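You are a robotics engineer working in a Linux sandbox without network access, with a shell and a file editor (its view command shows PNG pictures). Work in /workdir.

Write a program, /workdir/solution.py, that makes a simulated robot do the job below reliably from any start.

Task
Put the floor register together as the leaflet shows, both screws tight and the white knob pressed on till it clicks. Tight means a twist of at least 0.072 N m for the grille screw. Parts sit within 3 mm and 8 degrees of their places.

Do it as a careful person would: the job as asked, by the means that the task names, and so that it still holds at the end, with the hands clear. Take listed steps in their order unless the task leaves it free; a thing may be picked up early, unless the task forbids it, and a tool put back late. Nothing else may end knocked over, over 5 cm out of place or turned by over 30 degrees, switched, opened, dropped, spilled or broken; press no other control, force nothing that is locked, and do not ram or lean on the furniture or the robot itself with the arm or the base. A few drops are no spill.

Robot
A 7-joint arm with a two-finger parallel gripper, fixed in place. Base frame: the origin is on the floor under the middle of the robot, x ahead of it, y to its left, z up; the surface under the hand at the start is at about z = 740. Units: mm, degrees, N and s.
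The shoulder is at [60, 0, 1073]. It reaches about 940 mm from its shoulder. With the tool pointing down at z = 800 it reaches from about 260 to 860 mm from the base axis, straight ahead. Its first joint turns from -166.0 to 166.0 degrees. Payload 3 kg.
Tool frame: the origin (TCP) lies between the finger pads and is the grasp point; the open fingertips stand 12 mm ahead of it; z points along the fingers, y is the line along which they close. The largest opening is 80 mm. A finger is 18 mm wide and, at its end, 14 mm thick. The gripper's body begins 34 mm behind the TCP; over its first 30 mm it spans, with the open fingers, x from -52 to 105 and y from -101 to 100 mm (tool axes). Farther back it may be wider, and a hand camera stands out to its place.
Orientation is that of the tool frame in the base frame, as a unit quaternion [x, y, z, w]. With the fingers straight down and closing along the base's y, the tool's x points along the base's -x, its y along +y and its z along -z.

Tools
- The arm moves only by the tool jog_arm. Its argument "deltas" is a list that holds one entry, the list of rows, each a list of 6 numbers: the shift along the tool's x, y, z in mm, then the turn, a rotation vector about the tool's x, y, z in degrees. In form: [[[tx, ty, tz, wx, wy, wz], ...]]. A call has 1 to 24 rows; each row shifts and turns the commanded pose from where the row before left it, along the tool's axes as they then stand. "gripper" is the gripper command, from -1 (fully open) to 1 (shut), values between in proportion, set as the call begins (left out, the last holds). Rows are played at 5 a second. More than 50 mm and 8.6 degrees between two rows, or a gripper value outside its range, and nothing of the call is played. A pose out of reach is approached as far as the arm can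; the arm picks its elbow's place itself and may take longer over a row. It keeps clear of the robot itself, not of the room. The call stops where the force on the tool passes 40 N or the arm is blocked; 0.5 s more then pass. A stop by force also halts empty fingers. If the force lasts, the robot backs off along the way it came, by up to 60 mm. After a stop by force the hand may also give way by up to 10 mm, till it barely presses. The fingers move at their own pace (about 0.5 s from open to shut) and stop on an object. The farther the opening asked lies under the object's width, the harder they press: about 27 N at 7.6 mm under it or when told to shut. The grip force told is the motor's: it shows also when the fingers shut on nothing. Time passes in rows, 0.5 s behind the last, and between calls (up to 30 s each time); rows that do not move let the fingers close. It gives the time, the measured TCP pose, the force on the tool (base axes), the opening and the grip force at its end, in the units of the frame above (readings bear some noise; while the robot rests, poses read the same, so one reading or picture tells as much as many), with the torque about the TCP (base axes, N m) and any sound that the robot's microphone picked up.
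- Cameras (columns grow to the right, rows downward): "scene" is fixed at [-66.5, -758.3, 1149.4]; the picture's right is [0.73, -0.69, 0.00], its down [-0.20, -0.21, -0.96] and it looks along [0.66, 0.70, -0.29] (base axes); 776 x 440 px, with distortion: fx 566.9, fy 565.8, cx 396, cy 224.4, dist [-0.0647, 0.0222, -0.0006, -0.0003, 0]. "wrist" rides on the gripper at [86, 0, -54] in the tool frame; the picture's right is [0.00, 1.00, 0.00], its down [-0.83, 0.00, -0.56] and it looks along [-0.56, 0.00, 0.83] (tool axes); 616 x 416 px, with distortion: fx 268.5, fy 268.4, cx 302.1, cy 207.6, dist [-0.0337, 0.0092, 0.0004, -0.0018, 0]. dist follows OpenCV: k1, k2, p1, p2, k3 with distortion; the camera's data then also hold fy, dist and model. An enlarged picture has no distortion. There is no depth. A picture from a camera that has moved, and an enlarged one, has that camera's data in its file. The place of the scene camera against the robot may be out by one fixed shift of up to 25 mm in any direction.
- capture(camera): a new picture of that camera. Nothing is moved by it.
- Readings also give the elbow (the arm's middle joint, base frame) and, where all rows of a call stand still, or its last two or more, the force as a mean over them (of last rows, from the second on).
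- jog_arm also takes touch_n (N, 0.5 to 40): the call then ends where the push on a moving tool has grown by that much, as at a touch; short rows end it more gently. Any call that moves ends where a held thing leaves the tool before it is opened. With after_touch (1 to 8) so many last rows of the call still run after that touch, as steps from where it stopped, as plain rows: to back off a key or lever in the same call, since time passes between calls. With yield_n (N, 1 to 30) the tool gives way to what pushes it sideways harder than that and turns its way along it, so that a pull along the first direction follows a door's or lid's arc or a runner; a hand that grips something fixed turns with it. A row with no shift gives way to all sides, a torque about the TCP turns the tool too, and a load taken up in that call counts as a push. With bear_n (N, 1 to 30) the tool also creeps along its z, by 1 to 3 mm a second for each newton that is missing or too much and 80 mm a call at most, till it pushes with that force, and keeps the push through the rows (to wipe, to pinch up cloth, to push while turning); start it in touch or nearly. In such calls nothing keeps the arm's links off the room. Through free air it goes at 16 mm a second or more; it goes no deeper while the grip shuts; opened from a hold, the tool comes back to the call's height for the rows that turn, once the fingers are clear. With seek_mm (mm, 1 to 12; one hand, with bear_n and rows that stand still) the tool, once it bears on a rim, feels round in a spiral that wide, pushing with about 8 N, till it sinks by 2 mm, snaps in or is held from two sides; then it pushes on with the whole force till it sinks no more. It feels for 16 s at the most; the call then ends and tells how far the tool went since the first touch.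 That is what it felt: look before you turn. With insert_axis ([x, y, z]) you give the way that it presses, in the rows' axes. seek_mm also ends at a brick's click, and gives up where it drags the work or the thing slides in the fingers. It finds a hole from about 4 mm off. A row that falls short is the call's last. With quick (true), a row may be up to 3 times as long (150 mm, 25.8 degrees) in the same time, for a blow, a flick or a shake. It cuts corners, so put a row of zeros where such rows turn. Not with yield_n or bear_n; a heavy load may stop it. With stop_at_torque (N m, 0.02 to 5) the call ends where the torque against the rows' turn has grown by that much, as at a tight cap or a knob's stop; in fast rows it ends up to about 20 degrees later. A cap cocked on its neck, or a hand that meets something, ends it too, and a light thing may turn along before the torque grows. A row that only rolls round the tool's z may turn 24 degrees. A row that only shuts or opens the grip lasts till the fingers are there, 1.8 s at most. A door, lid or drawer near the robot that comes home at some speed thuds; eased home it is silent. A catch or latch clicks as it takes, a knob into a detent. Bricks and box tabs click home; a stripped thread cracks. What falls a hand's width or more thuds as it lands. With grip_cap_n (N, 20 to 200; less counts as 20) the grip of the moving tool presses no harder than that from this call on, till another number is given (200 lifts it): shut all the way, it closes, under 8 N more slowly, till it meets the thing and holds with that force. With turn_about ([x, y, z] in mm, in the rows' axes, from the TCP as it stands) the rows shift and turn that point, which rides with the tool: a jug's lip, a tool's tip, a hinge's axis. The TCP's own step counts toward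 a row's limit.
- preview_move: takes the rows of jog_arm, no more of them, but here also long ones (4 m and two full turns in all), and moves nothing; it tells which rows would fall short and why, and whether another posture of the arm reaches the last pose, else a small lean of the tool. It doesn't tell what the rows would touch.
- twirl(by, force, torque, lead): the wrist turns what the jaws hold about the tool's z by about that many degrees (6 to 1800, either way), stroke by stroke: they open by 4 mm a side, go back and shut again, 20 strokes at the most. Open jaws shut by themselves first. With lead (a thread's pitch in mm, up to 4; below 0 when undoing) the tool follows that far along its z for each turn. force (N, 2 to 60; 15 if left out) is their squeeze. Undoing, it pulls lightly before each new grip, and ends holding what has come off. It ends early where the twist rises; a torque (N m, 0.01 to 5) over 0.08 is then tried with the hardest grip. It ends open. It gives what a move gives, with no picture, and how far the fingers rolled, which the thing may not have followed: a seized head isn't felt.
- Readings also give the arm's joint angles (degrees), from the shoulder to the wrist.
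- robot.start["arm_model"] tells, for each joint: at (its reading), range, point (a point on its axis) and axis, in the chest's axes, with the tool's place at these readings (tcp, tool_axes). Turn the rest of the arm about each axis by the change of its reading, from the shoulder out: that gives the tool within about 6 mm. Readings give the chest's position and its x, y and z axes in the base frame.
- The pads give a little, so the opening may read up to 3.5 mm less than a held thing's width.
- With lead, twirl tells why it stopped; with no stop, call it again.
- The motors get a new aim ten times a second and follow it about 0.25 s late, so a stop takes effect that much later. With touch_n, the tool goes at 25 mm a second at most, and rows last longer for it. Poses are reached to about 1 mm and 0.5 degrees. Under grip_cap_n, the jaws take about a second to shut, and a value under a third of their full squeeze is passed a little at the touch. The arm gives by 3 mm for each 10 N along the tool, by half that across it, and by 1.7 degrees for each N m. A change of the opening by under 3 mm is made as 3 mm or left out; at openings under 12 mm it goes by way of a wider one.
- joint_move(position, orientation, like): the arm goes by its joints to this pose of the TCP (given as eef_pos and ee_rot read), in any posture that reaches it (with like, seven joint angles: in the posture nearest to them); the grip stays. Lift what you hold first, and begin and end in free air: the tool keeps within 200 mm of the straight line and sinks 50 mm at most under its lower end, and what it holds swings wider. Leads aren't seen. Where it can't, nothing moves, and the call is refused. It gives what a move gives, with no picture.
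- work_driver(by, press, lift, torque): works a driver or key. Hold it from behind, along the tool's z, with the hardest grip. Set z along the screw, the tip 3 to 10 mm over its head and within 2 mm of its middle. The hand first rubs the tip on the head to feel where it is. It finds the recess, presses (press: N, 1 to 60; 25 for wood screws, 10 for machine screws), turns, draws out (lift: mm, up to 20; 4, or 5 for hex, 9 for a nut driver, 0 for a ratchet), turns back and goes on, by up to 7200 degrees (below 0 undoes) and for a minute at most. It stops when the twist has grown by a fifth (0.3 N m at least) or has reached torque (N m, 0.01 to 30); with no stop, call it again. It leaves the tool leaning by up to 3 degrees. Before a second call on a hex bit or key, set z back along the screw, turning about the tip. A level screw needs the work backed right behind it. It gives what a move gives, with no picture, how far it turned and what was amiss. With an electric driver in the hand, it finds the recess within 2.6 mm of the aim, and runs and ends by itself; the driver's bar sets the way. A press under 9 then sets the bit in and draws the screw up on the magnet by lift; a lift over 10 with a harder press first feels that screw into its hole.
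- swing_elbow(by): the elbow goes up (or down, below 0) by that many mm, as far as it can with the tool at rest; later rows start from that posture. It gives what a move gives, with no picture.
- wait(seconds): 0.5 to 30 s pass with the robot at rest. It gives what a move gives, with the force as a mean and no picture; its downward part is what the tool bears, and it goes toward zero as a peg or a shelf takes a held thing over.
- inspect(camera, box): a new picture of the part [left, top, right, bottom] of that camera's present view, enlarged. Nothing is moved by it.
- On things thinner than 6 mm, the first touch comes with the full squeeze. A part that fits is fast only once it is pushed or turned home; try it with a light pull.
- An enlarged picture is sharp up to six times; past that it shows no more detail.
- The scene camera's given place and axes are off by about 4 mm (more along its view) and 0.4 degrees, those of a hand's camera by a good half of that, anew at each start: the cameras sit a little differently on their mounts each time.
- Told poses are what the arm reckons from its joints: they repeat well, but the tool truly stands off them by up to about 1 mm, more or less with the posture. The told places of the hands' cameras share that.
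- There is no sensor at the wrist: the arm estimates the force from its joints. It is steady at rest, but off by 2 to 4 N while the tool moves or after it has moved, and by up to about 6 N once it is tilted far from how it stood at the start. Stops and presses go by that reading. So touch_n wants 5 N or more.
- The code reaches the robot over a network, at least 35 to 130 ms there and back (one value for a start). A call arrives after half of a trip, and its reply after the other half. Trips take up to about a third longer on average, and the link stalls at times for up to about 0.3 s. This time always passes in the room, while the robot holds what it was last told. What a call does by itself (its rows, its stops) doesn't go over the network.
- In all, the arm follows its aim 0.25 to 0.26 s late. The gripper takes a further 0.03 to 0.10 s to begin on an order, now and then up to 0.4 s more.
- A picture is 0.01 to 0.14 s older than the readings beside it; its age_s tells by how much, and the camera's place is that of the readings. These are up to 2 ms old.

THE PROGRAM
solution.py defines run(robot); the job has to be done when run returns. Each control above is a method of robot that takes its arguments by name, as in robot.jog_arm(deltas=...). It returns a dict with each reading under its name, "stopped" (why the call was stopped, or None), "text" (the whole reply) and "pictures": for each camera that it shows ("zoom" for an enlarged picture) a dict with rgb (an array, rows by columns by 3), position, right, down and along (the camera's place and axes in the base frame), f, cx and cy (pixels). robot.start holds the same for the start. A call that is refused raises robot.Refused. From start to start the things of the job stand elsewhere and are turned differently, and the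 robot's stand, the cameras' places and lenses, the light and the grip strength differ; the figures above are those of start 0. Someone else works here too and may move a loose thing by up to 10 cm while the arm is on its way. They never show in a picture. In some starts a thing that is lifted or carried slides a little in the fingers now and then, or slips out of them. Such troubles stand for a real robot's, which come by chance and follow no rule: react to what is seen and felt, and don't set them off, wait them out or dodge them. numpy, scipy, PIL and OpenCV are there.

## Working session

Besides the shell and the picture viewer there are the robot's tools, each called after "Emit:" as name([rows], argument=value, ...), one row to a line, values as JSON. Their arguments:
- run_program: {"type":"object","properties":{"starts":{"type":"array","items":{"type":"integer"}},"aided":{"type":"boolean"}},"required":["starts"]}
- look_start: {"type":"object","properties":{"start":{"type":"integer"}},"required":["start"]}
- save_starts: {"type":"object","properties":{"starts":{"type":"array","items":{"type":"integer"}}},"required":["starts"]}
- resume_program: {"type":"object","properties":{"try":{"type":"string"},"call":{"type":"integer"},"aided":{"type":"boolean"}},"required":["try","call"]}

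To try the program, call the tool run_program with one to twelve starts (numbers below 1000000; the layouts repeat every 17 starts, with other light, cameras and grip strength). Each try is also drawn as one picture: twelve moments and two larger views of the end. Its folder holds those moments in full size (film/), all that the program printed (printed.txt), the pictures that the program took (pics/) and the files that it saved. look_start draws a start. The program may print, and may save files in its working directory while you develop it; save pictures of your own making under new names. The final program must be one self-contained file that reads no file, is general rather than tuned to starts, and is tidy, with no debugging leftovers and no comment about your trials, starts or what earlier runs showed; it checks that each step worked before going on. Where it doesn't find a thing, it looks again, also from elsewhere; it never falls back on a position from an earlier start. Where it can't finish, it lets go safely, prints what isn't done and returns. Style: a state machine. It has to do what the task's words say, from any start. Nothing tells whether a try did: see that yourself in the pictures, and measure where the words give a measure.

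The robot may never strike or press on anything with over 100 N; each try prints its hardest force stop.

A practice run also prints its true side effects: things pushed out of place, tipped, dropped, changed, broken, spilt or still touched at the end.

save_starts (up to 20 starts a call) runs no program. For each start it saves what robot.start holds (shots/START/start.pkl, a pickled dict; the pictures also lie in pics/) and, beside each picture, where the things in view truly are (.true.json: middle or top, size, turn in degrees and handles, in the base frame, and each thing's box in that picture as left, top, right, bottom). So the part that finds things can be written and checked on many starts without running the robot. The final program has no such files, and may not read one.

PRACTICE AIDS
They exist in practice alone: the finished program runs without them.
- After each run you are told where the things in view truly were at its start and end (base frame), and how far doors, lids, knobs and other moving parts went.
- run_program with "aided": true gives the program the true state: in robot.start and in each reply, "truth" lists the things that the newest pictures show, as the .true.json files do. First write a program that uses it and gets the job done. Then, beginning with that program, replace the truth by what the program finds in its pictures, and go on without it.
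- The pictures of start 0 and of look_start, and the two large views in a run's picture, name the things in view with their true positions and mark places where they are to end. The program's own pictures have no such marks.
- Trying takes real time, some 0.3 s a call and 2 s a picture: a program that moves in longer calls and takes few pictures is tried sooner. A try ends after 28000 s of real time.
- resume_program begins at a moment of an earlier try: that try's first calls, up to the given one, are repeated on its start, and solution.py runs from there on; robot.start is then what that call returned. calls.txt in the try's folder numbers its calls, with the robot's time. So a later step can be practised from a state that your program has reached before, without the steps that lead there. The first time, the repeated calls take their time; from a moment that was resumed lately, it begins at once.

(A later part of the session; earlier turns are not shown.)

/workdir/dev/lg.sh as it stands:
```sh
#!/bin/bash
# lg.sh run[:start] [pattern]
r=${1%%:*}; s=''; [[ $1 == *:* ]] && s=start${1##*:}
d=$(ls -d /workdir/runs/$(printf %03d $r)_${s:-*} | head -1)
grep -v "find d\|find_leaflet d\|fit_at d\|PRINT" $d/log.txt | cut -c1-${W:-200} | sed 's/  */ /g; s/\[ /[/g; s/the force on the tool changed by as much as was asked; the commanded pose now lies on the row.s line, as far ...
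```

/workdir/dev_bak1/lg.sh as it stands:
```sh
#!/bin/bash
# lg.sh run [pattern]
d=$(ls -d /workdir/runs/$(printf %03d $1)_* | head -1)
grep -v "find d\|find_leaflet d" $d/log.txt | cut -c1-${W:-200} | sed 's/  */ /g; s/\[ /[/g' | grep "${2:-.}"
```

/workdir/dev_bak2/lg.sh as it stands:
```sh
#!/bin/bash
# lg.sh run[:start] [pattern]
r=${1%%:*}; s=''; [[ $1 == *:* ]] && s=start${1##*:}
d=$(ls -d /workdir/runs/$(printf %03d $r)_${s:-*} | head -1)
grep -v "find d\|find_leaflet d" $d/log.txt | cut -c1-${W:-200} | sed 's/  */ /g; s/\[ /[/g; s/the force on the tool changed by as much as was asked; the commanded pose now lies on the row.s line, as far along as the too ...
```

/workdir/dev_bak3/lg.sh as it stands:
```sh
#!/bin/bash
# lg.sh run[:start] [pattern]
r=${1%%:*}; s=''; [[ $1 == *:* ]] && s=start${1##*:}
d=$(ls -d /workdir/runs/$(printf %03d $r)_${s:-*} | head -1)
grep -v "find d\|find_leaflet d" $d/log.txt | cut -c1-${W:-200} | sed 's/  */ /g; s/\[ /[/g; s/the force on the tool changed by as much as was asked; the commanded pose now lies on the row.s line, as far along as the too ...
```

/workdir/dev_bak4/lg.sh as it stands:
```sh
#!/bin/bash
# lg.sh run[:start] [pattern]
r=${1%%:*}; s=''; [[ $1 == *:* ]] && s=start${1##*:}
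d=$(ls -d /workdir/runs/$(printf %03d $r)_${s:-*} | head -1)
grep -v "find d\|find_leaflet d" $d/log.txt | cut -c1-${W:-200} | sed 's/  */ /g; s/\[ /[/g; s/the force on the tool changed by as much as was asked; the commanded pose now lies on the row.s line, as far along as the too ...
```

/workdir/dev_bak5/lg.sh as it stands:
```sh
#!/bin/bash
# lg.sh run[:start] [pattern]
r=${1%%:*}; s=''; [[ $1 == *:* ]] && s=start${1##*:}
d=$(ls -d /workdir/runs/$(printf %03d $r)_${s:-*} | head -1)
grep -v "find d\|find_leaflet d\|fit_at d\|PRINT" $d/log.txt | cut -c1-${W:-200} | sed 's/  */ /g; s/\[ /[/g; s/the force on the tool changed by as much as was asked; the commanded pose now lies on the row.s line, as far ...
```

```bash
cd /workdir; cat dev/p6_screws.py; 
```

```text
    # -- loose screws

    def find_screws(self, count):
        sought, bench = SOUGHT["screw"], self.bench
        for again in (False, True):
            for x, y in self.lookouts(again) if len(bench.all("screw")) < count else ():
                tiles = [self.snap(bench.at(x, y + along), 230) for along in (-140, 70)]
                hiders = [solid for thing in bench.things for solid in thing.solids(3)[:2]
                          if thing.kind in ("frame", "leaflet", "driver", "louver", "screw", "head")]
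                plan = Plan(tiles, nudged(bench.pose, [np.clip(x, -340, 330), -15, sought.level, 0, 0, 0]),
                            (220, 250), 1, hiders)
                for pose, _ in plan.search(sought.mark, sought.yaws, 5, sought.apart, 3, sought.least):
                    screw = self.locate_screw(apply(pose, [6.5, 0, sought.level]))
                    if screw is not None and all(
                            thing.distance(screw[None, :3, 3]) > 2 for thing in bench.all("screw")):
                        bench.add("screw", screw)
                    if len(bench.all("screw")) >= count:
                        return

    @staticmethod
    def screw_grip(point, level, yaw, tilt, aside):
        """The hand with its fingertips down on this level, beside the point."""
        rot = hand_down(yaw, tilt)
        hand = make_pose(point - rot @ [aside, 0, 8.5], rot)
        return raised(hand, level - apply(hand, fingertips(0)[0])[:, 2].min())

    def plan_shift(self, screw):
        """(cost, grip, opening, aside): any grip on a screw, best across its head."""
        axis, offers, corners = screw.pose[:3, 0], [], apply(screw.pose, SCREW.corners)
        level = self.bench.level_under(corners[corners[:, 2].argmax()] - 1.5 * UP)
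        for yaw in np.r_[heading(axis) + np.arange(0, 360, 15), yaw_of(self.frame) + np.arange(0, 360, 90)]:
            along = abs(hand_down(yaw)[:, 1] @ axis)
            point = screw.place + 8 * min(1, 1.5 * along) * axis
            if point[2] < level + 1:
                point = corners[corners[:, 2] > corners[:, 2].max() - 3.5].mean(0)
            awkward = 8 * along if along < 0.3 else 3 if along > 0.97 else 6
            for tilt, aside in itertools.product((0, 12, -12, 24, -24), (0, 5, -5, 9, -9)):
                cost = (awkward + abs(tilt) / (2 if tilt * aside < 0 else 8) + abs(aside) / 3
                        + 8 * (hand_down(yaw, tilt)[:, 2] @ axis) ** 8 + self.chance.uniform(0, 1.5))
                offers.append((cost, self.screw_grip(point, level, yaw, tilt, aside), 18 + 12 * along, aside))
        return self.cheapest(offers, [screw], 1.5, spare=6)

    def shift_screw(self, screw, plan):
        """Lays a screw where it can be taken for its hole."""
        _, grip, width, aside = plan
        self.travel(raised(grip, 45), width)
        self.pinch(screw, grip, (2, 22), aside)
        if self.arm.width < 12:
            self.centre_hold()
        self.arm.rise(20, step=5)
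        self.put_down(self.screw_bed())

    def screw_bed(self):
        """A pose for the held screw, lying free on the table with room for the leaning hand."""
        hold, offers = self.held.pose, []
        tilt = min((0, -20, 15, -40), key=lambda t: abs((hand_down(0, t) @ hold[:3, 0])[2] + 0.15) + abs(t) / 150)
        points = np.r_[apply(hold, SCREW.corners), fingertips(0)[0]]
        for spot in self.free_spots():
            shade = max(0, 110 - min(thing.distance(spot[None]) for thing in self.bench.things
                                     if thing.kind in ("frame", "leaflet")))
            for yaw in heading(spot) + np.arange(-90, 181, 45):
                rot = hand_down(yaw, tilt)
                hand = make_pose(spot - rot @ hold[:3, 3], rot)
                hand = raised(hand, TABLE - apply(hand, points)[:, 2].min())
                cost = np.linalg.norm(spot - self.arm.pose[:3, 3]) / 60 + 6 * self.arm.strain(hand) + shade / 8
                if cost < 14 and self.bench.room(hand, 30, spare=12) > 10:
                    offers.append((cost, self.leaning_grip(hand @ hold, -30), 18, hand @ hold))
        plan = self.cheapest(offers, least_room=10, spare=12)
        if plan is None:
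            raise Trouble("no free place for the screw")
        return plan[3]

    def leaning_grip(self, screw_pose, tilt):
        """A grip on a lying screw's head that lets its shank stand out beyond the fingertips."""
        return self.screw_grip(screw_pose[:3, 3], TABLE, yaw_of(screw_pose) + 180, tilt, tilt / 12)

    def clear_screws(self):
        """Moves aside any screw that would ride on the grille or be roofed over by it."""
        self.find_screws(len(self.empty_holes))
        grille, frame = self.need("grille")[0], self.bench.all("frame")[0]
        for screw in self.bench.all("screw"):
            top = apply(screw.pose, SCREW.corners)[:, 2].max()
            riding = grille.distance(screw.place[None]) < 12 and top > TABLE + 12
            plan = (riding or frame.distance(screw.place[None]) < 45) and self.plan_shift(screw)
            if plan:
                return self.shift_screw(screw, plan)
            if riding:
                self.bench.forget(screw)
                self.make_stray(grille)
                return self.take_stray
        return self.take_grille

    # -- grille

    def plan_grille(self, grille):
        offers = []
        for end, roll in itertools.product((0, 180), (0, 3, -3, 6, -6, 9, -9, 13, -13)):
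            hold = make_pose([0, 0, 16], hand_down(end, 0, roll))
            strain = min(self.arm.strain(self.grille_seat(way) @ hold) for way in (0, 180))
            offers.append((abs(roll) / 2 + 6 * strain ** 2, grille.pose @ hold, 34, hold))
        return self.cheapest(offers, [grille])

    def take_grille(self):
        grille = self.need("grille")[0]
        side = heading(grille.place) + wrap(yaw_of(grille.pose) + 90 - heading(grille.place), 180)
        picture = self.view(apply(grille.pose, GRILLE.middle), 260, side, 85, span=195, width=60)
        self.refit(grille, GRILLE_RIM, [picture], (8, 8, 1.5, 0, 0, 8))
        plan = self.plan_grille(grille)
        if plan is None:
            raise self.lose(grille, "the grille does not lie handy")
        _, grasp, width, hold = plan
        self.travel(raised(grasp, 60), width)
        self.refit(grille, GRILLE, [self.camera.take()], (2, 2, 1, 0, 0, 0.5), 4, 0.4)
        self.take_hold(grille, grille.pose @ hold, (18, 25))
        self.centre_hold((0, 0, 9))
        self.arm.rise(30, step=3)
        return self.seat_grille

    def grille_seat(self, way):
        return nudged(self.frame, [0, 0, GRILLE_LEVEL, 0, 0, way])

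    def seat_grille(self):
        arm = self.arm
        seat = min(map(self.grille_seat, (0, 180)), key=lambda seat: arm.strain(self.hand_for(seat)))
        self.travel(self.hand_for(raised(seat, 45)))
        for x, y in ((0, 0), (0, 1), (0, -1), (1.5, 0), (-1.5, 0)):
            arm.go(self.hand_for(raised(seat, 28)), step=8)
            self.check_hold(GRILLE, self.camera.take(), (3, 0.7, 3, 4, 4, 1), 8, 0.28)
            arm.settle(self.hand_for(nudged(seat, [x, y, 10, 0, 0, 0])), (0.6, 0.5, 1.5))
            arm.feel(-14 * UP, 10)
            if (arm.pose @ self.held.pose)[2, 3] < seat[2, 3] + 1.8:
                break
        else:
            raise Trouble("the grille does not go down into the frame")
        self.let_go(34, 60)
        self.note_fitted("grille", self.grille_seat(0))

    def check_grille(self):
        grille, seat = self.bench.all("grille")[0], self.grille_seat(0)
        for elevation in (88, 70):
            picture = self.view(apply(seat, GRILLE.middle), 300, yaw_of(self.bench.pose) + 90, elevation, 195, 60)
            fit = fit_shape(GRILLE_RIM, [picture], seat, (3, 3, 1, 0, 0, 2), 5, slack=0.8)
            miss = offset(seat, fit.pose)
            if fit.score > 0.5 and np.abs(miss).max() < 3:
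                self.grille = grille.pose = nudged(seat, miss * [1, 1, 0, 0, 0, 1])
                return self.take_screw
        self.done.remove("grille")
        raise self.lose(grille, "the grille does not sit on the frame")

    # -- screws into their holes

    def hole(self, x, height=0.0):
        return apply(self.grille, [x, 0, PLATE - GRILLE_LEVEL + height])

    def proud(self, x):
        """How far the head in this hole has yet to go down."""
        return self.loose_heads[x][2] - self.hole(x, HEAD_HEIGHT)[2]

    def take_screw(self):
        arm, bench = self.arm, self.bench
        self.find_screws(1)
        if not bench.all("screw"):
            self.stray = Thing("screw", make_pose(self.hole(self.empty_holes[-1])))
            raise Trouble("no screw in sight")
        screw = bench.all("screw")[-1]
        pose = self.locate_screw(apply(screw.pose, [6.5, 0, 0]))
        if pose is None:
            raise self.lose(screw, "the screw is not where it was")
        screw.pose, plan = pose, None
        if pose[2, 3] < TABLE + 8 and abs(pose[2, 0] + 0.15) < 0.25:
            screw.pose = nudged(flat_pose(*pose[:2, 3], yaw_of(pose)), SCREW_LIE)
            plan = self.cheapest([(0.1 * (35 + tilt), self.leaning_grip(screw.pose, tilt), 18, tilt)
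                                  for tilt in (-35, -28, -20)], [screw], 3, spare=6)
        if plan is None or arm.strain(plan[1]) > 0.85:
            plan = self.plan_shift(screw)
            if plan is None:
                self.make_stray(screw)
                return self.push_stray
            return self.shift_screw(screw, plan)
        _, grip, width, tilt = plan
        self.travel(raised(grip, 35), width=26)
        self.refit(screw, SCREW, [self.snap(screw.place, 26)], (4, 4, 0, 0, 0, 10), 4, 0.45)
        screw.pose = nudged(flat_pose(*screw.place[:2], yaw_of(screw.pose)), SCREW_LIE)
        arm.grip(width)
        self.pinch(screw, self.leaning_grip(screw.pose, tilt), (6, 10))
        self.centre_hold()
        arm.rise(20, step=5)
        return self.insert_screw

    def nearest(self, holes):
        return min(holes, key=lambda x: np.linalg.norm(self.hole(x) - self.arm.pose[:3, 3]))

    def find_hole(self, x, picture):
        fit = best_fit(fit_shape(HOLE, [picture], make_pose(self.hole(x + along)), (3, 3, 0, 0, 0, 0), 3)
                       for along in (0, 2.5, -2.5))
        if fit.score < 0.6:
            raise Trouble("the screw's hole is not in sight")
        return fit.pose[:3, 3]

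    def swing_screw(self, x, outward):
        """Brushes the shank against the grille's end until the screw hangs plumb."""
        arm, yaw = self.arm, heading(outward)
        rot = hand_down(yaw)
        start, low, end = (make_pose(self.hole(x, height) + away * outward - rot @ self.held.place, rot)
                           for away, height in ((36, 4.6), (20, 4.6), (HOLE_TO_END - 1.3, 14)))
        self.travel(shifted(start, 10 * outward + 22 * UP))
        arm.settle(start, (1, 1, 0.6), touch_n=12)
        arm.go(low, end, step=2, touch_n=18)
        self.swivelled(0)
        self.tip_is_at(self.find_hole(x, self.snap(self.hole(x), 18)) + HOLE_TO_END * outward, outward)
        arm.go(shifted(arm.aim, 2 * outward), shifted(arm.aim, 2 * outward + 14 * UP), step=4)

    def insert_screw(self):
        arm, x = self.arm, self.nearest(self.empty_holes)
        outward = np.sign(x) * self.grille[:3, 0]
        self.swing_screw(x, outward)
        yaw, mouth, spread = heading(outward), self.hole(x), (2.5, 0.7, 0.3, 0, 8, 2)
        for along, aside in ((0.5, 0), (0.5, 0), (1.3, 0), (0.5, 0.9), (0.5, -0.9), (-0.6, 0)):
            arm.go(self.upright(mouth + 9 * UP, yaw), step=5)
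            picture = self.snap(mouth + 8 * UP, 26)
            self.check_hold(SCREW, picture, spread, 4, 0.72, TIPS["screw"])
            mouth = self.find_hole(x, picture)
            arm.settle(self.upright(mouth + turn_z(yaw) @ [along, aside, 2.5], yaw), (0.4, 0.4, 1))
            touched = arm.feel(-17 * UP, 5, step=1)
            depth = mouth[2] - self.tip()[2]
            log("depth", depth, (self.tip() - mouth) @ turn_z(yaw))
            if 2.5 < depth < 9:
                arm.feel((depth - 12) * UP, 10, step=1)
                depth = mouth[2] - self.tip()[2]
                log("depth then", depth, (self.tip() - mouth) @ turn_z(yaw))
            if not touched:
                raise Trouble("the screw does not reach its thread")
            if depth > 9:
                break
            if depth < 2.5:
                self.tip_is_at(mouth, UP)
                spread = (0.3, 0.7, 2.5, 0, 8, 2)
        else:
            raise Trouble("the screw does not go into its hole")
        self.let_go(18, 30)
        return self.note_screw(x, mouth + (HEAD_HEIGHT + THREAD_LENGTH) * UP)

    def note_screw(self, x, top):
        """A screw stands in this hole, the top of its head there."""
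        self.stray = None
        self.empty_holes.remove(x)
        self.loose_heads[x] = top
        return self.run_in_screw

    def measure_head(self, place):
        """The top of the head of the screw that stands in the hole at this place, or None."""
        mouth = np.r_[place[:2], TABLE + PLATE]
        for aside in (0, 60):
            picture = self.view(mouth + 6 * UP, 130, heading(mouth) + aside, 45, span=26, width=30)
            fit = best_fit(fit_shape(CROWN, [picture], make_pose(mouth + height * UP, turn([0, 90, 0])),
                                     (3, 0.5, 0.5, 0, 0, 0), 3) for height in (2, 4.5, 7))
            if fit.score > 0.78:
                return fit.pose[:3, 3] + 2 * UP
        return None

    def twirl_screw(self, top, turns):
        """Twirls the head whose top is there, with the fingertips just clear of the grille."""
        arm = self.arm
        hand = make_pose([*top[:2], TABLE + PLATE + TIP_REACH], hand_down(heading(top) + 45))
        self.travel(raised(hand, 30), width=24)
        arm.settle(raised(hand, 14), (0.5, 0.5, 1))
        arm.feel(-17 * UP, 6)
        if arm.pose[2, 3] < hand[2, 3] + 2.5:
            arm.rise(2.5)
            left = 360 * turns
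            while left > 150:
                before = arm.reply["time_s"]
                arm.do("twirl", by=min(left, 1800), force=15)
                left -= arm.reply.get("fingers rolled", left)
                if arm.reply["time_s"] < before + 50 or arm.reply["stopped"]:
                    break
            arm.grip(24)
        arm.rise(30)
        arm.unwind()

    def run_in_screw(self):
        """Turns the screw in with the fingers until its head is about down."""
        x = max(self.loose_heads, key=self.proud)
        for _ in range(3):
            if self.proud(x) > 2.4:
                self.twirl_screw(self.loose_heads[x], (self.proud(x) - 1.2) / THREAD_PITCH)
                top = self.measure_head(self.loose_heads[x])
                if top is None:
                    self.empty_holes.append(x)
                    self.stray = Thing("screw", make_pose(self.loose_heads.pop(x)))
                    raise Trouble("the screw is not seen in its hole")
                self.loose_heads[x] = top
        self.bench.add("head", make_pose(self.hole(x)))
```

```bash
cd /workdir; cat dev/p7_driver.py; cat dev/debug.py; cat dev/t.py
```

```text
    # -- tightening

    def plan_driver(self, driver):
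        """(cost, grasp, opening): a grip on the handle with the hand leaning toward the tip."""
        grasps = [(tilt, make_pose(apply(driver.pose, [4, 0, 0]), hand_down(yaw_of(driver.pose) + 180, tilt)))
                  for tilt in (-40, -32, -24, -12)]
        return self.cheapest([(0.3 * (40 + tilt) + (50 - width) / 6, grasp, width) for tilt, grasp in grasps
                              for width in (50, 42) if self.arm.strain(grasp) < 0.9], [driver])

    def take_driver(self):
        driver = self.need("driver")[0]
        picture = self.view(apply(driver.pose, DRIVER.middle), 230, span=125, width=50)
        self.refit(driver, DRIVER_CAPS, [picture])
        if self.driver_home is None:
            self.driver_home = driver.pose
        plan = self.plan_driver(driver)
        if plan is None:
            raise self.lose(driver, "the driver does not lie handy")
        _, grasp, width = plan
        self.travel(raised(grasp, 60), width)
        self.take_hold(driver, grasp, (28, 36))
        self.centre_hold()
        self.arm.rise(30, step=5)
        return self.align_driver

    def driver_tip(self):
        return apply(self.held.pose, [TIPS["driver"], 0, 0])

    def over(self, point, yaw):
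        """The upright hand with the driver's tip at the point."""
        return make_pose(point - hand_down(yaw) @ self.driver_tip(), hand_down(yaw))

    def touch_table(self, hand):
        self.travel(raised(hand, 25))
        self.feel_table()

    def feel_table(self):
        """Lowers the driver's tip onto the table; tells how far it went."""
        before = self.arm.height
        if not self.arm.feel(-55 * UP, 5):
            raise Trouble("the driver does not meet the table")
        return before - self.arm.height

    def align_driver(self):
        """Props the tip on the table and turns the hand until the driver lines up with it."""
        arm = self.arm
        offers = []
        for spot in self.free_spots():
            edge = max(0, box_gaps(TABLE_TOP, apply(inverse(self.bench.pose), spot)) + 240)
            for aside in (45, 60, 90, 120, -60, -90):
                yaw = heading(spot) + aside
                cost = (np.linalg.norm(spot - arm.pose[:3, 3]) / 150 + abs(aside - 70) / 90 + edge / 40
                        + 6 * arm.strain(self.over(spot, yaw)) + self.chance.uniform(0, 0.5))
                offers.append((cost, self.propped(spot, yaw, 20, 20 + self.slant()), 34, spot, yaw))
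        plan = self.cheapest(offers, least_room=20)
        if plan is None:
            raise Trouble("no free place to prop the driver")
        spot, yaw = plan[3:]
        for _ in range(4):
            slant = self.slant()
            if abs(slant) > MOST_SLANT:
                lean = math.copysign(20, slant)
                self.touch_table(self.propped(spot, yaw, lean, lean + slant))
                arm.go(make_pose(arm.aim[:3, 3], hand_down(yaw, lean * 0.93)), turn_step=3)
                self.swivelled(0)
                arm.rise(25, step=5)
            self.touch_table(self.over(spot, yaw))
            # So light a touch counts only when it is felt again at the same height.
            for _ in range(3):
                if self.feel_table() < 2:
                    break
            self.tip_is_at(spot, UP)
            arm.rise(45)
            self.measure_bit()
            if abs(self.slant()) <= MOST_SLANT:
                return self.tighten_screw
        raise Trouble("the driver does not line up with the fingers")

    def measure_bit(self):
        """Finds the driver's tip against the table; the handle stays between the pads."""
        hand, length = self.arm.pose, self.driver_tip()[2]
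        picture = self.snap(apply(hand, [0, 0, length]), 52)
        fit = best_fit(fit_shape(BIT, [picture], hand @ make_pose([x, 0, length], turn([0, -90, 0])),
                                 (0, 1.5, 1, 0, 0, 0), 1.5, slack=0.3) for x in np.arange(-27, 28, 1.5))
        if fit.score < 0.5:
            raise Trouble("the driver's tip is not in sight")
        tip = apply(inverse(hand), fit.pose[:3, 3])
        self.held.pose = make_pose(tip - TIPS["driver"] * unit(tip), turn([0, -90, 0]) @ turn_onto(
            [1, 0, 0], turn([0, 90, 0]) @ tip))
        log("bit", tip, self.driver_tip(), self.slant())

    def tighten_screw(self):
        arm, x = self.arm, self.nearest(self.loose_heads)
        top = self.loose_heads[x]
        plan = self.cheapest([(abs(aside - 70) / 30, self.over(top, heading(top) + aside), 34,
                               heading(top) + aside) for aside in range(-30, 151, 20)], least_room=10)
        if plan is None:
            raise Trouble("no room for the driver at the screw")
        yaw = plan[3]
        self.travel(self.over(top + 28 * UP, yaw))
        fit = fit_shape(HEAD, [self.snap(top, 22)], make_pose(top - 2 * UP, turn([0, 90, 0])),
                        (0, 3, 3, 0, 0, 0), 4, DRIVER.placed(arm.pose @ self.held.pose))
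        if self.drive(x, fit.pose[:3, 3] + 2 * UP if fit.score > 0.6 else top, yaw):
            del self.loose_heads[x]
        return self.align_driver if self.loose_heads else self.return_driver

    def drive(self, x, top, yaw):
        """Works the driver on the head whose top is there; tells whether the screw is tight."""
        arm = self.arm
        arm.settle(self.over(top + 11 * UP, yaw), (0.6, 0.5, 1.5), touch_n=10)
        arm.feel(-16 * UP, 5)
        log("touch over top", self.tip() - top)
        tight = False
        if abs(self.tip()[2] - top[2] + 1.5) < 3.5:
            arm.settle(self.over(top + 6 * UP, yaw), (0.6, 0.5, 1.5))
            arm.do("work_driver", by=1800, press=10, lift=4, torque=TIGHT)
            log("tip height", self.tip() - self.hole(x))
            seated = self.hole(x, HEAD_HEIGHT)[2]
            tight = "twist" in str(arm.reply["stopped"]) and self.tip()[2] < seated + 1
            sunk = arm.reply.get("turned", 0) / 360 * THREAD_PITCH
            self.loose_heads[x][2] = max(top[2] - sunk, seated)
        arm.rise(25, step=5)
        arm.unwind()
        return tight

    def lay_driver(self):
        """Props the tip where it lay, and swings the handle down onto the table."""
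        arm = self.arm
        tip, yaw = apply(self.home, [TIPS["driver"], 0, 0]), yaw_of(self.home) + 180
        tip[2] = TABLE
        slant = self.slant()
        self.touch_table(self.propped(tip, yaw, -40 - slant, -40))
        arm.go(*[self.propped(tip, yaw, lean, -40)
                 for lean in np.linspace(-40 - slant, -80, 12)], touch_n=25)
        self.swivelled(40)
        arm.feel(-20 * UP, 12)
        self.let_go(44, 60)

    def return_driver(self):
        self.lay_driver()
        picture = self.view(apply(self.home, DRIVER.middle), 230, span=125, width=50)
        fit = fit_shape(DRIVER_CAPS, [picture], self.home, FLAT, 10)
        if fit.score > 0.55 and self.at_home(fit.pose):
            self.bench.add("driver", fit.pose)
            self.stray = None

    def at_home(self, driver_pose):
        home = driver_pose if self.driver_home is None else self.driver_home
        return (np.linalg.norm(apply(driver_pose, DRIVER.middle) - apply(home, DRIVER.middle)) < 25
                and angle_between(driver_pose[:3, 0], home[:3, 0]) < 15)

    # -- knob

    def plan_knob(self, knob):
        return self.cheapest([(abs(aside - 20) / 60, make_pose(knob.place + 16 * UP, hand_down(
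            heading(knob.place) + aside)), 36) for aside in range(-90, 181, 15)], [knob])

    def take_knob(self):
        knob = self.need("knob")[0]
        plan = self.plan_knob(knob)
        if plan is None:
            raise self.lose(knob, "the knob does not stand handy")
        self.travel(raised(plan[1], 65), width=36)
        self.refit(knob, KNOB, [self.close_up(KNOB, knob.pose, 14)], (8, 8, 0, 0, 0, 0), least=0.45)
        self.take_hold(knob, make_pose(knob.place + 16 * UP, plan[1][:3, :3]), (16, 22))
        self.held.pose = make_pose(self.held.pose[:3, 3] * [1, 0, 1], np.diag([-1.0, 1.0, -1.0]))
        self.arm.rise(25)
        return self.set_knob_on

    def set_knob_on(self):
        arm, stem, spread = self.arm, self.bar_seat(0), (0.7, 0.5, 2.5, 0, 1, 0)
        yaw = min((yaw_of(stem) + aside for aside in (0, 180)),
                  key=lambda yaw: arm.strain(make_pose(stem[:3, 3], hand_down(yaw))))
        self.travel(self.hand_for(flat_pose(*stem[:2, 3], yaw, TABLE + 100)))
        for along, aside in ((0, 0), (0, 0), (1, 0), (-1, 0), (0, 0.8), (0, -0.8)):
            arm.go(self.hand_for(flat_pose(*stem[:2, 3], yaw, TABLE + 92)), step=6)
            picture = self.snap(apply(stem, [0, 0, 68]), 36)
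            self.check_hold(KNOB_FOOT, picture, spread, 4, 0.55)
            fit = best_fit(fit_shape(STEM_END, [picture], nudged(stem, [x, y, 0, 0, 0, 0]),
                                     (1.5, 1, 0, 0, 0, 0), 1.5, slack=0.3)
                           for x in (0, 1.5, -1.5, 3, -3) for y in (0, 1.2, -1.2))
            if fit.score > 0.55:
                stem = fit.pose
            place = apply(stem, [along, aside, STEM_TOP - BAR_LEVEL])
            arm.settle(self.hand_for(flat_pose(*place[:2], yaw, place[2] + 5)), (0.5, 0.5, 1))
            arm.feel(-15 * UP, 8, step=1)
            log("knob", self.tip() - place)
            if self.tip()[2] < place[2] - 4:
                break
            self.tip_is_at(place, UP)
            spread = (2.5, 0.5, 0.3, 0, 1, 0)
        else:
            raise Trouble("the knob does not go onto the stem")
        self.let_go(36, 30)
        return self.press_knob

    def press_knob(self):
        """Presses the knob home with the shut fingertips, harder each time, until it clicks."""
        arm, place = self.arm, self.stray.place
        home = make_pose([*place[:2], TABLE + KNOB_LEVEL + KNOB_HEIGHT + TIP_REACH],
                         hand_down(heading(place) + wrap(yaw_of(self.frame) - heading(place) - 45, 180) + 45))
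        self.travel(raised(home, 30), width=0)
        for force, step in ((28, 1.2), (38, 1.2), (40, 3)):
            arm.settle(raised(home, 11), (0.7, 0.7, 1.5), touch_n=12)
            arm.feel(-28 * UP, force, step)
            arm.go(raised(home, 14), step=5)
            if any("snap" in sound for sound in arm.sounds):
                self.note_fitted("knob", flat_pose(*place[:2], 0, TABLE + KNOB_LEVEL))
                return
        raise Trouble("the knob does not click")

    def finish(self):
        """Takes the hand well clear of the register."""
        self.face(self.in_frame(0, PLATE)[:3, 3], 300, yaw_of(self.bench.pose) + 90, 60, 60)
        self.done.add("job")



# ======== dev only
import io, os, pickle, base64, time, sys, traceback
np.set_printoptions(precision=2, suppress=True, linewidth=200)
DBG = dict(n=0, calls=0, t=0, truth={}, pics=0)
INJECT = {}; WILD = 0
INJ = dict(held=None, left=None, rng=np.random.default_rng())
def inject(f, kw):
    job = DBG.get('job'); held = job and job.held
    if not held or not INJECT: return None
    if held is not INJ['held']:
        p, most, far = INJECT.get(held.kind, (0, 0, 0))
        INJ.update(held=held, left=INJ['rng'].uniform(15, far) if most > 0 and INJ['rng'].random() < p else None)
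    if INJ['left'] is None or 'touch_n' in kw or 'gripper' in kw: return None
    rows = kw['deltas'][0]; run = np.cumsum(np.linalg.norm(np.array(rows)[:, :3], axis=1))
    if run[-1] < INJ['left']: INJ['left'] -= run[-1]; return None
    f(deltas=[rows[:int(np.argmax(run >= INJ['left'])) + 1]]); INJ['left'] = None
    g = INJ['rng']
    if g.random() < WILD:
        r = f(deltas=[[[0] * 6] * 2]); R = Rotation.from_quat(r['ee_rot']).as_matrix(); w = g.uniform(-1, 1, 3) * [45, 40, 0]
        f(deltas=[[[*(R.T @ UP * g.uniform(25, 40)), 0, 0, 0]] * 2 + [[0, 0, 0, *(w / 8)]] * 8]); DBG['calls'] += 2; log('WILD', w)
    p, most, far = INJECT[held.kind]; INJECT[held.kind] = (p, most - 1, far)
    f(deltas=[[[0] * 6] * 3], gripper=1 - (job.arm.width + 14) / 40); r = f(deltas=[[[0] * 6] * 3], gripper=1.0); DBG['calls'] += 2
    return dict(r, stopped='the held thing left the tool (injected)')
class Spy:
    def __init__(s, r): s.r = r; s.start = r.start; s.Refused = r.Refused
    def __getattr__(s, name):
        f = getattr(s.r, name)
        def call(**kw):
            r = (inject(f, kw) if name == 'jog_arm' else None) or f(**kw); DBG['calls'] += 1; DBG['t'] = r.get('time_s', DBG['t'])
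            if name in ('capture', 'inspect'): DBG['pics'] += 1
            if r.get('truth'): DBG['truth'] = r['truth']
            if r.get('stopped') or r.get('heard') or name in ('twirl', 'work_driver'):
                log('   ', name, {k: v for k, v in kw.items() if k != 'deltas'}, '->', r.get('stopped'), r.get('heard') or '', np.array(r['eef_pos']), 'F', np.array(r['ft_force']), 'w', r['grip_width'], r['text'].split('time_s')[0][:400] + ' ... ' + ' | '.join(l for l in r['text'].split('\n')[1:] if l.split(':')[0] not in ('eef_pos', 'ee_rot', 'ft_force', 'grip_width', 'elbow', 'chest position', 'chest axes')) if name != 'jog_arm' else '')
            return r
        return call
LOG = open('log.txt', 'w')
def log(*a):
    print(f"[{DBG['calls']} {DBG['t']:.0f}s]", *a, file=LOG, flush=True)
_print = print
def print(*a, **k):
    if 'file' in k: return _print(*a, **k)
    _print(*a); log('PRINT', *a)
_fit = fit_shape
PENDING = {}
def report_fit(who, f, shape, pictures, guess, hiders):
    name = next((k for k, v in globals().items() if v is shape), '?')
    DBG['n'] += 1
    log(f"  fit#{DBG['n']} {name} {who} d", offset(guess, f.pose), f'score {f.score:.2f} n {f.count} at', f.pose[:3, 3], f'{yaw_of(f.pose):.1f}')
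    if who not in ('find', 'find_leaflet', '<listcomp>'):
        ims = []
        for p in pictures:
            im = np.clip(np.exp(p.logs) - 6, 0, 255); im = (255 * (im / 255) ** 0.7).astype(np.uint8)[:, :, ::-1].copy()
            for tone, pts, px, n in shape.outline(p, f.pose, list(hiders)):
                for q in px: im[int(round(q[1])), int(round(q[0]))] = (0, 255, 0)
            ims.append(cv2.resize(im[::-1, ::-1], (616, 416)) if abs(im.shape[0] - 416) > 3 else np.pad(im[::-1, ::-1], ((0, 4), (0, 4), (0, 0)))[:416, :616])
        cv2.imwrite(f"fit{DBG['n']:03d}_{name}.jpg", np.hstack(ims), [1, 92])
def fit_shape(shape, pictures, guess, spread, reach, hiders=(), slack=0.4):
    f = _fit(shape, pictures, guess, spread, reach, hiders, slack); who = sys._getframe(1).f_code.co_name
    if who in QUIET: PENDING[id(f)] = (f, shape, pictures, guess, hiders)
    else: report_fit(who, f, shape, pictures, guess, hiders)
    return f
_best = best_fit
def best_fit(fits):
    fits = list(fits); f = _best(fits)
    who = sys._getframe(1).f_code.co_name; hit = [v for v in PENDING.values() if v[0].pose is f.pose]
    if who == 'locate_knob' and PENDING: hit = [(f._replace(pose=nudged(f.pose, [0, 0, -9, 0, 0, 0])), KNOB_BODY, [v[2][0] for v in list(PENDING.values())[:3]], f.pose, ())]
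    if hit: report_fit(who + str([round(float(g), 2) for g in sorted([g.score for g in fits], reverse=True)[:5]]), *hit[0])
    PENDING.clear(); return f
QUIET = ('<genexpr>', 'fit_at', 'locate_knob')
_settle = Arm.settle
def settle(s, goal, *a, **k):
    c = DBG['calls']; _settle(s, goal, *a, **k); log('   settle', DBG['calls'] - c, 'miss', offset(s.pose, goal), 'aim', offset(s.pose, s.aim)[:3], 'j', np.array(s.reply['joint angles']).round())
Arm.settle = settle
_feel = Arm.feel
def feel(s, shift, *a, **k):
    r = _feel(s, shift, *a, **k); log('   feel', np.array(shift), r, 'h', round(s.height, 2), 'aim', offset(s.pose, s.aim)[:3], 'F', s.reply['ft_force']); return r
Arm.feel = feel
_grip = Arm.grip
def grip(s, w):
    r = _grip(s, w); log('   grip', w, '->', r, s.reply['finger_force']); return r
Arm.grip = grip
_check = Hands.check_hold
def check_hold(s, *a, **k):
    _check(s, *a, **k); log('   held', s.held.kind, s.held.pose[:3, 3], 'x', s.held.pose[:3, 0] * 57.3, 'y', s.held.pose[:3, 1] * 57.3)
Hands.check_hold = check_hold
_loc = Job.locate_screw
def locate_screw(s, place):
    r = _loc(s, place); log('   locate', apply(inverse(s.bench.pose), place), '->', None if r is None else (apply(inverse(s.bench.pose), r[:3, 3]), r[:3, 0])); return r
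Job.locate_screw = locate_screw
_search = Hands.search
def search(s, kind, place):
    r = _search(s, kind, place); B = inverse(s.bench.pose)
    log('SEARCH', kind, apply(B, place), '->', None if r is None else (apply(B, r[:3, 3]), 'x', (B @ r)[:3, 0], 'z', (B @ r)[:3, 2]),
        [(apply(B, t.get('centre', t.get('top'))), t.get('yaw')) for t in DBG['truth'] if kind in t['name'] and np.linalg.norm((np.array(t.get('centre', t.get('top'))) - (place if r is None else r[:3, 3]))[:2]) < 120]); return r
Hands.search = search
_survey = Hands.survey
def survey(s):
    _survey(s); log('SURVEY', [(t.kind, *apply(inverse(s.bench.pose), t.place)[:2].round().astype(int).tolist(), round(wrap(yaw_of(t.pose) - yaw_of(s.bench.pose)))) for t in s.bench.things[2:]])
Hands.survey = survey
class Keep(pickle.Pickler):
    def persistent_id(s, o): return (id(o), o.kind, o.pose.tolist()) if isinstance(o, Thing) else None
class Unkeep(pickle.Unpickler):
    def persistent_load(s, p): return vars(s).setdefault('things', {}).setdefault(p[0], Thing(p[1], np.array(p[2])))
def snapshot(job, name):
    cam = {k: v for k, v in vars(job.camera).items() if k not in ('robot', 'arm')}
    cam['shot'] = {k: (v if k != 'rgb' else v.shape) for k, v in cam['shot'].items()}
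    st = {k: v for k, v in vars(job).items() if k not in ('robot', 'arm', 'camera', 'bench')}
    bench = job.bench and (job.bench.pose, job.bench.things)
    with open(f"state{DBG['calls']}.pkl", 'wb') as f:
        Keep(f).dump(dict(step=name, cam=cam, st=st, bench=bench, aim=job.arm.aim, shoulder=job.arm.shoulder, calls=DBG['calls'], new=1))
def wrap_step(name):
    f = getattr(Job, name)
    def step(job):
        log('STEP', name); DBG['step'] = name; DBG['job'] = job; snapshot(job, name)
        try: return f(job)
        except Trouble as e: log('TROUBLE', name, e); raise
    step.__name__ = name; setattr(Job, name, step)
for _n in STEP_NAMES:
    if hasattr(Job, _n): wrap_step(_n)
_run = run
def restore(robot, S):
    job = Job.__new__(Job); job.robot = robot
    job.arm = Arm.__new__(Arm); job.arm.robot = robot; job.arm.sounds = []; job.arm.caution = 1.0; job.arm.take(robot.start); job.arm.aim = S['aim']; job.arm.shoulder = S['shoulder']; job.arm.wrist_range = (-209, 119)
    job.camera = Camera.__new__(Camera); vars(job.camera).update(S['cam'], robot=robot, arm=job.arm); job.camera.shot['rgb'] = np.zeros(job.camera.shot['rgb'], np.uint8)
    vars(job).update(FRESH); vars(job).update(S['st'])
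    job.bench = Bench(S['bench'][0]); job.bench.things = S['bench'][1]
    DBG['calls'] = S['calls']
    return job
def run(robot):
    robot = Spy(robot); t0 = time.time()
    try:
        if RESUME:
            S = Unkeep(io.BytesIO(base64.b64decode(RESUME))).load(); job = restore(robot, S)
            if 'experiment' in globals(): experiment(job)
            else: job.work(getattr(job, S['step'])); print('undone', job.undone())
        else: _run(robot)
    except Exception:
        log(traceback.format_exc()); _print(traceback.format_exc()[-900:])
    _print(f"calls {DBG['calls']} pics {DBG['pics']} sim {DBG['t']:.0f}s real {time.time() - t0:.0f}s cpu {time.process_time():.0f}s")
_take = Camera.take
TAKES = []
def take(s, *a, **k):
    p = _take(s, *a, **k)
    TAKES.append(dict(call=DBG['calls'], pose=p.pose, tint=p.tint, hiders=p.hiders, hand=s.arm.pose, width=s.arm.width, mount=s.mount, who=sys._getframe(1).f_code.co_name, step=DBG.get('step')))
    pickle.dump(TAKES, open('takes.pkl', 'wb')); return p
Camera.take = take
"""offline harness"""
import pickle,glob,json,os,sys,time
import numpy as np
np.set_printoptions(precision=2,suppress=True,linewidth=170)
open('/workdir/tmp/all.py','w').write(''.join(open(_f).read() for _f in sorted(glob.glob('/workdir/dev/p[0-9]_*.py')))); exec(compile(open('/workdir/tmp/all.py').read(),'/workdir/tmp/all.py','exec'))
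def told_cam(c): return make_pose(c['position'],Rotation.from_matrix(np.stack([c['right'],c['down'],c['along']],1)).as_matrix())
def data(s):
    d=pickle.load(open(f'/workdir/runs/019_start{s}/data.pkl','rb'))
    for l in d['log']:
        l['shot']=dict(l['cam'],rgb=cv2.imdecode(l['jpg'],1)); l['hand']=make_pose(l['eef'],Rotation.from_quat(l['rot']).as_matrix())
    return d
def loadshot(f):
    c=json.load(open(f.replace('.png','.json'))); c['rgb']=cv2.imread(f)[:,:,::-1].copy(); return c
def draw(pic,rgb,shape,pose,im=None,col=(0,255,0),sc=1,hiders=()):
    if im is None: im=cv2.resize(rgb[:,:,::-1],None,fx=sc,fy=sc,interpolation=cv2.INTER_CUBIC)
    for tone,pts,px,n in shape.outline(pic,pose,list(hiders)):
        for p in (px+.5)*sc-.5: im[int(round(p[1])),int(round(p[0]))]=col
    return im
def sheet(ims,cols,f='/workdir/tmp/a.png',sc=1,flip=True):
    h=max(i.shape[0] for i in ims);w=max(i.shape[1] for i in ims)
    M=np.zeros(((len(ims)+cols-1)//cols*h,cols*w,3),np.uint8)
    for k,i in enumerate(ims): M[k//cols*h:k//cols*h+i.shape[0],k%cols*w:k%cols*w+i.shape[1]]=i[::-1,::-1] if flip else i
    cv2.imwrite(f,M if sc==1 else cv2.resize(M,None,fx=sc,fy=sc,interpolation=cv2.INTER_AREA))
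def fp(p): return np.r_[p[:3,3],yaw_of(p)]
def calibrate(shot,mount,width):
    tips=Shape(*[('dark',apply(inverse(mount),t)) for t in fingertips(width)],sharp=lambda p:(lambda q:(abs(q[:,1])<width/2+8)&(q[:,2]>-6))(apply(mount,p)))
    p=Picture(shot,np.eye(4)); f=fit_shape(tips,[p],np.eye(4),(3,3,4,0,0,.3),3,slack=.25)
    return mount@inverse(f.pose),f,p,tips
def prep(s):
    d=data(s); L=d['log']; M0=inverse(L[0]['hand'])@told_cam(L[0]['cam'])
    l=[l for l in L if l['tag']=='tile'][0]; M,f,_,_=calibrate(l['shot'],M0,l['width'])
    F=[t for t in d['truth'] if t['name']=='register frame'][0]; F0=flat_pose(*F['centre'][:2],F['yaw'])
    for l in L: l['pic']=Picture(l['shot'],l['hand']@M,hiders=[apply(l['hand'],c) for c in finger_solids(l['width'])])
    p=L[1]['pic']; g=apply(F0,np.stack(np.meshgrid(np.arange(-450,450,10.),np.arange(-250,100,10.),[0]),-1).reshape(-1,3)); px=p.project(g); px=px[p.shows(px)]
    tint=[float(np.median(sample(h,px))) for h in p.hues()]
    for l in L: l['pic'].tint=tint
    d['F']=F0; d['M']=M; d['tag']=lambda t:[l for l in L if l['tag']==t]; d['T']=lambda n:[t for t in d['truth'] if t['name']==n]
    return d
NOM=make_pose([86,0,-54],np.array([[0,1,0],[-.8273,0,-.5618],[-.5618,0,.8273]]).T)
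class Unkeep(pickle.Unpickler):
    def persistent_load(s, p): return vars(s).setdefault('things', {}).setdefault(p[0], Thing(p[1], np.array(p[2])))
def state(f):
    S=Unkeep(open(f,'rb')).load()
    if S['bench'] is None: return None
    job=Job.__new__(Job); vars(job).update(fitted={},heads={},stray=None,chance=np.random.default_rng(0)); vars(job).update(S['st']); job.bench=Bench(S['bench'][0])
    if S.get('new'): job.bench.things=S['bench'][1]
    else:
        vars(job).pop('empty_slots',None); job.bench.things=[Thing(*t) for t in S['bench'][1]]; job.held=S['held'] and Thing(*S['held'])
    job.arm=Arm.__new__(Arm); job.arm.aim=job.arm.pose=S['aim']; job.arm.shoulder=S['shoulder']; job.arm.width=30; job.arm.caution=1.0
    job.camera=Camera.__new__(Camera); vars(job.camera).update(S['cam']); return job
def pic(job,f,w):
    c=loadshot(f); hand=told_cam(c)@inverse(NOM); return Picture(c,hand@job.camera.mount,job.camera.tint,[apply(hand,q) for q in finger_solids(w)])
def show(job): print([(t.kind,*apply(inverse(job.bench.pose),t.place)[:2].round().astype(int).tolist(),round(wrap(yaw_of(t.pose)-yaw_of(job.bench.pose)))) for t in job.bench.things[2:]])
_fit=fit_shape
def verbose():
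    global fit_shape
    def fit_shape(shape,pictures,guess,*a,**k):
        f=_fit(shape,pictures,guess,*a,**k); print('  fit',next((k for k,v in globals().items() if v is shape),'?'),offset(guess,f.pose),round(f.score,2),f.count,fp(f.pose)); return f
def takes(run):
    run=glob.glob(f'/workdir/runs/{run:03d}_*')[0] if isinstance(run,int) else run
    T=pickle.load(open(run+'/takes.pkl','rb')); out=[]
    files=[f for f in sorted(glob.glob(run+'/pics/*.png'),key=lambda f:int(os.path.basename(f).split('_')[0])) if 'scene' not in f and not os.path.basename(f).startswith('000')]
    for t,f in zip(T,files[-len(T):]):
        c=loadshot(f); p=Picture(c,t['pose'],t['tint'],t['hiders']); p.rgb=c['rgb']; p.file=f
        for k in ('call','hand','width','mount','who','step'): setattr(p,k,t[k])
        out.append(p)
    return out
def truth(start):
    seen={}
    for f in glob.glob(f'/workdir/shots/{start%17}/pics/*.true.json'):
        j=json.load(open(f)); j=j if isinstance(j,list) else j.get('things',j)
        for t in j: seen[(t['name'],tuple(np.round(t.get('centre',t.get('top')))))]=t
    return list(seen.values())
def tone_im(p,name): return np.dstack([np.clip(p.tone(name)*160+60,0,255).astype(np.uint8)]*3)
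def measure(make,x0,cases,spread=FLAT,reach=3,rounds=4,slack=.4,prior=2.0,hiders=()):
    """cases: (pictures, pose). Alternates pose fits and a joint linear step on the dimensions."""
    x=np.array(x0,float); poses=[c[1] for c in cases]; free=np.flatnonzero(spread); n=len(x)
    for r in range(rounds):
        shape=make(*x); H=np.eye(n)/prior**2; g=(np.array(x0)-x)/prior**2; scores=[]
        for i,(pics,_) in enumerate(cases):
            f=_fit(shape,pics,poses[i],spread,reach,hiders,slack); poses[i]=pose=f.pose; scores.append(round(f.score,2)); J=[];R=[];W=[]
            for p in pics:
                sc=p.pixels_per_mm(apply(pose,shape.middle)); placed=shape.placed(pose)
                idx=[k for k,(t,_) in enumerate(shape.solids) if t]
                for tone,pts,px,nm in shape.outline(p,pose,list(hiders)):
                    k=min(idx,key=lambda k:np.abs(depth_in(p.hull(placed[k])[0],p.flatten(apply(pose,pts)))).mean())
                    gaps,falls=find_edges(p.tone(tone),px,nm,max(2,1.5*sc),1.5); fl=p.flatten(apply(pose,pts)); d0=depth_in(p.hull(placed[k])[0],fl)
                    cols=[(depth_in(p.hull(make(*(x+.05*np.eye(n)[j])).placed(pose)[k])[0],fl)-d0)*p.focal[0]/.05/sc for j in range(n)]
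                    cols+=[((p.project(apply(nudged(pose,.01*np.eye(6)[j]),pts))-px)*nm).sum(1)*100/sc for j in free]
                    J.append(np.stack(cols,1)); R.append(gaps/sc); W.append(np.clip(falls/.3-.2,0,1)/(1+(gaps/sc/.8)**2)**2)
            J,R,W=map(np.concatenate,(J,R,W)); A=(J.T*W)@J; b=J.T@(W*R); D=np.linalg.inv(A[n:,n:]+np.diag(np.array(spread,float)[free]**-2))
            H+=A[:n,:n]-A[:n,n:]@D@A[n:,:n]; g+=b[:n]-A[:n,n:]@D@b[n:]
        x+=np.linalg.solve(H,g); print(r,x,scores)
    return x,poses
def collected():
    out=[]
    for d in sorted(glob.glob('/workdir/runs/04[23]_start*')):
        s=int(d.split('start')[1])
        if s==124: continue
        job=state(sorted(glob.glob(d+'/state*.pkl'),key=lambda f:int(f.split('state')[1][:-4]))[-1]) if len(glob.glob(d+'/state*.pkl'))>1 else None
        out.append((s,d))
    return out
def lastjob(d): return state(sorted(glob.glob(d+'/state*.pkl'),key=lambda f:int(f.split('state')[1][:-4]))[-1])
ALL={}
def things(s):
    if not ALL:
        for k in range(17): ALL[k]=truth(k)
        for f in glob.glob('/workdir/runs/04[23]_start*/truth.pkl'): ALL[int(f.split('start')[1].split('/')[0])%17]+=pickle.load(open(f,'rb'))
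        for k in range(17):
            try: ALL[k]+=pickle.load(open(f'/workdir/runs/019_start{k}/data.pkl','rb'))['truth']
            except Exception: pass
            u=[]
            for t in ALL[k]:
                if 'centre' in t and not any(v['name']==t['name'] and np.linalg.norm(np.subtract(v['centre'],t['centre']))<15 for v in u): u.append(t)
            ALL[k]=u
    return ALL[s%17]
def before(d,call):
    n=max(k for k in (int(os.path.basename(f)[5:-4]) for f in glob.glob(d+'/state*.pkl')) if k<call)
    return n,state(f'{d}/state{n}.pkl')
def rundirs(*rs): return [d for r in rs for d in sorted(glob.glob(f'/workdir/runs/{r:03d}_start*'))]
```

```bash
cd /workdir; W=230 dev/lg.sh 51:175 "SEARCH\|STEP\|TROUBLE\|SURVEY\|left the\|WILD" | cut -c1-230 | tail -70
```

```text
[185 344s] WILD [-16.17 18.2 0. ]
[188 351s] jog_arm {} -> the held thing left the tool (injected) [485.4 329.3 851.6] F [0.8 -0.2 0.7] w 0.0 
[188 351s] TROUBLE seat_louver the arm stopped: the held thing left the tool (injected)
[190 355s] STEP find_stray
[208 383s] SEARCH louver [-173.98 -163.92 95.59] -> (array([-190.13, -176.03, 5.07]), 'x', array([0.95, 0.04, 0.3 ]), 'z', array([-0.3 , -0.02, 0.95])) []
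[208 383s] STEP take_stray
[215 404s] STEP lay_stray
[221 414s] STEP find_stray
[239 442s] SEARCH louver [-275.08 -168.27 -0.31] -> (array([-274.92, -168.7 , 0.06]), 'x', array([1. , -0.01, 0. ]), 'z', array([-0., 0., 1.])) []
[239 442s] STEP take_louver
[242 452s] TROUBLE take_louver the louver is not where it was
[244 456s] STEP find_stray
[262 484s] SEARCH louver [-274.92 -168.7 0. ] -> (array([-329.52, -205.37, -0.61]), 'x', array([1. , -0.03, -0.01]), 'z', array([0.01, 0. , 1. ])) []
[262 484s] STEP take_louver
[270 502s] STEP seat_louver
[283 523s] STEP take_louver
[292 537s] STEP seat_louver
[307 561s] STEP take_louver
[317 577s] STEP seat_louver
[330 600s] STEP take_louver
[339 614s] STEP seat_louver
[353 637s] STEP take_louver
[361 651s] STEP seat_louver
[377 678s] STEP take_louver
[377 678s] TROUBLE take_louver no louver lies handy
[379 682s] STEP find_stray
[399 716s] SEARCH louver [-287.08 146.88 0. ] -> (array([-286.8 , 147.38, -1.28]), 'x', array([-0.76, 0.65, -0.03]), 'z', array([-0.02, 0.02, 1. ])) []
[399 716s] STEP take_stray
[399 716s] STEP push_stray
[399 716s] TROUBLE push_stray the louver lies where the fingers cannot reach it
[401 726s] STEP find_stray
[421 758s] SEARCH louver [-286.8 147.38 -1.28] -> (array([-286.95, 147.61, -1.7 ]), 'x', array([-0.76, 0.65, -0.02]), 'z', array([-0.02, 0.01, 1. ])) []
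[421 758s] STEP take_stray
[421 758s] STEP push_stray
[421 758s] TROUBLE push_stray the louver lies where the fingers cannot reach it
[423 769s] STEP find_stray
[443 801s] SEARCH louver [-286.95 147.61 -1.7 ] -> (array([-286.81, 147.62, -1.86]), 'x', array([-0.76, 0.65, -0.02]), 'z', array([-0.02, 0.01, 1. ])) []
[443 801s] STEP take_stray
[443 801s] STEP push_stray
[443 801s] TROUBLE push_stray the louver lies where the fingers cannot reach it
[445 811s] STEP find_stray
[465 843s] SEARCH louver [-286.81 147.62 -1.86] -> (array([-286.7 , 147.76, -1.61]), 'x', array([-0.76, 0.65, -0.02]), 'z', array([-0.02, 0.01, 1. ])) []
[465 843s] STEP take_stray
[465 843s] STEP push_stray
[465 843s] TROUBLE push_stray the louver lies where the fingers cannot reach it
[467 854s] STEP find_stray
[487 886s] SEARCH louver [-286.7 147.76 -1.61] -> (array([-286.84, 147.76, -1.57]), 'x', array([-0.76, 0.65, -0.02]), 'z', array([-0.02, 0.01, 1. ])) []
[487 886s] STEP take_stray
[487 886s] STEP push_stray
[487 886s] TROUBLE push_stray the louver lies where the fingers cannot reach it
[489 896s] STEP find_stray
[509 929s] SEARCH louver [-286.84 147.76 -1.57] -> (array([-286.59, 147.6 , -1.09]), 'x', array([-0.76, 0.65, -0.03]), 'z', array([-0.02, 0.02, 1. ])) []
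[509 929s] STEP take_stray
[509 929s] STEP push_stray
[509 929s] TROUBLE push_stray the louver lies where the fingers cannot reach it
[511 939s] STEP find_stray
[531 972s] SEARCH louver [-286.59 147.6 0. ] -> (array([-286.55, 147.75, -1.47]), 'x', array([-0.76, 0.65, -0.03]), 'z', array([-0.02, 0.02, 1. ])) []
[531 972s] STEP take_stray
[531 972s] STEP push_stray
[531 972s] TROUBLE push_stray the louver lies where the fingers cannot reach it
[533 982s] STEP find_stray
[553 1015s] SEARCH louver [-286.55 147.75 -1.47] -> (array([-286.76, 147.6 , -1.25]), 'x', array([-0.76, 0.65, -0.02]), 'z', array([-0.02, 0.01, 1. ])) []
[553 1015s] STEP take_stray
[553 1015s] STEP push_stray
[553 1015s] TROUBLE push_stray the louver lies where the fingers cannot reach it
[555 1024s] STEP find_stray
[575 1057s] SEARCH louver [-286.76 147.6 -1.25] -> (array([-286.7 , 147.8 , -1.31]), 'x', array([-0.76, 0.65, -0.02]), 'z', array([-0.02, 0.02, 1. ])) []
[575 1057s] STEP take_stray
[575 1057s] STEP push_stray
[575 1057s] TROUBLE push_stray the louver lies where the fingers cannot reach it
```

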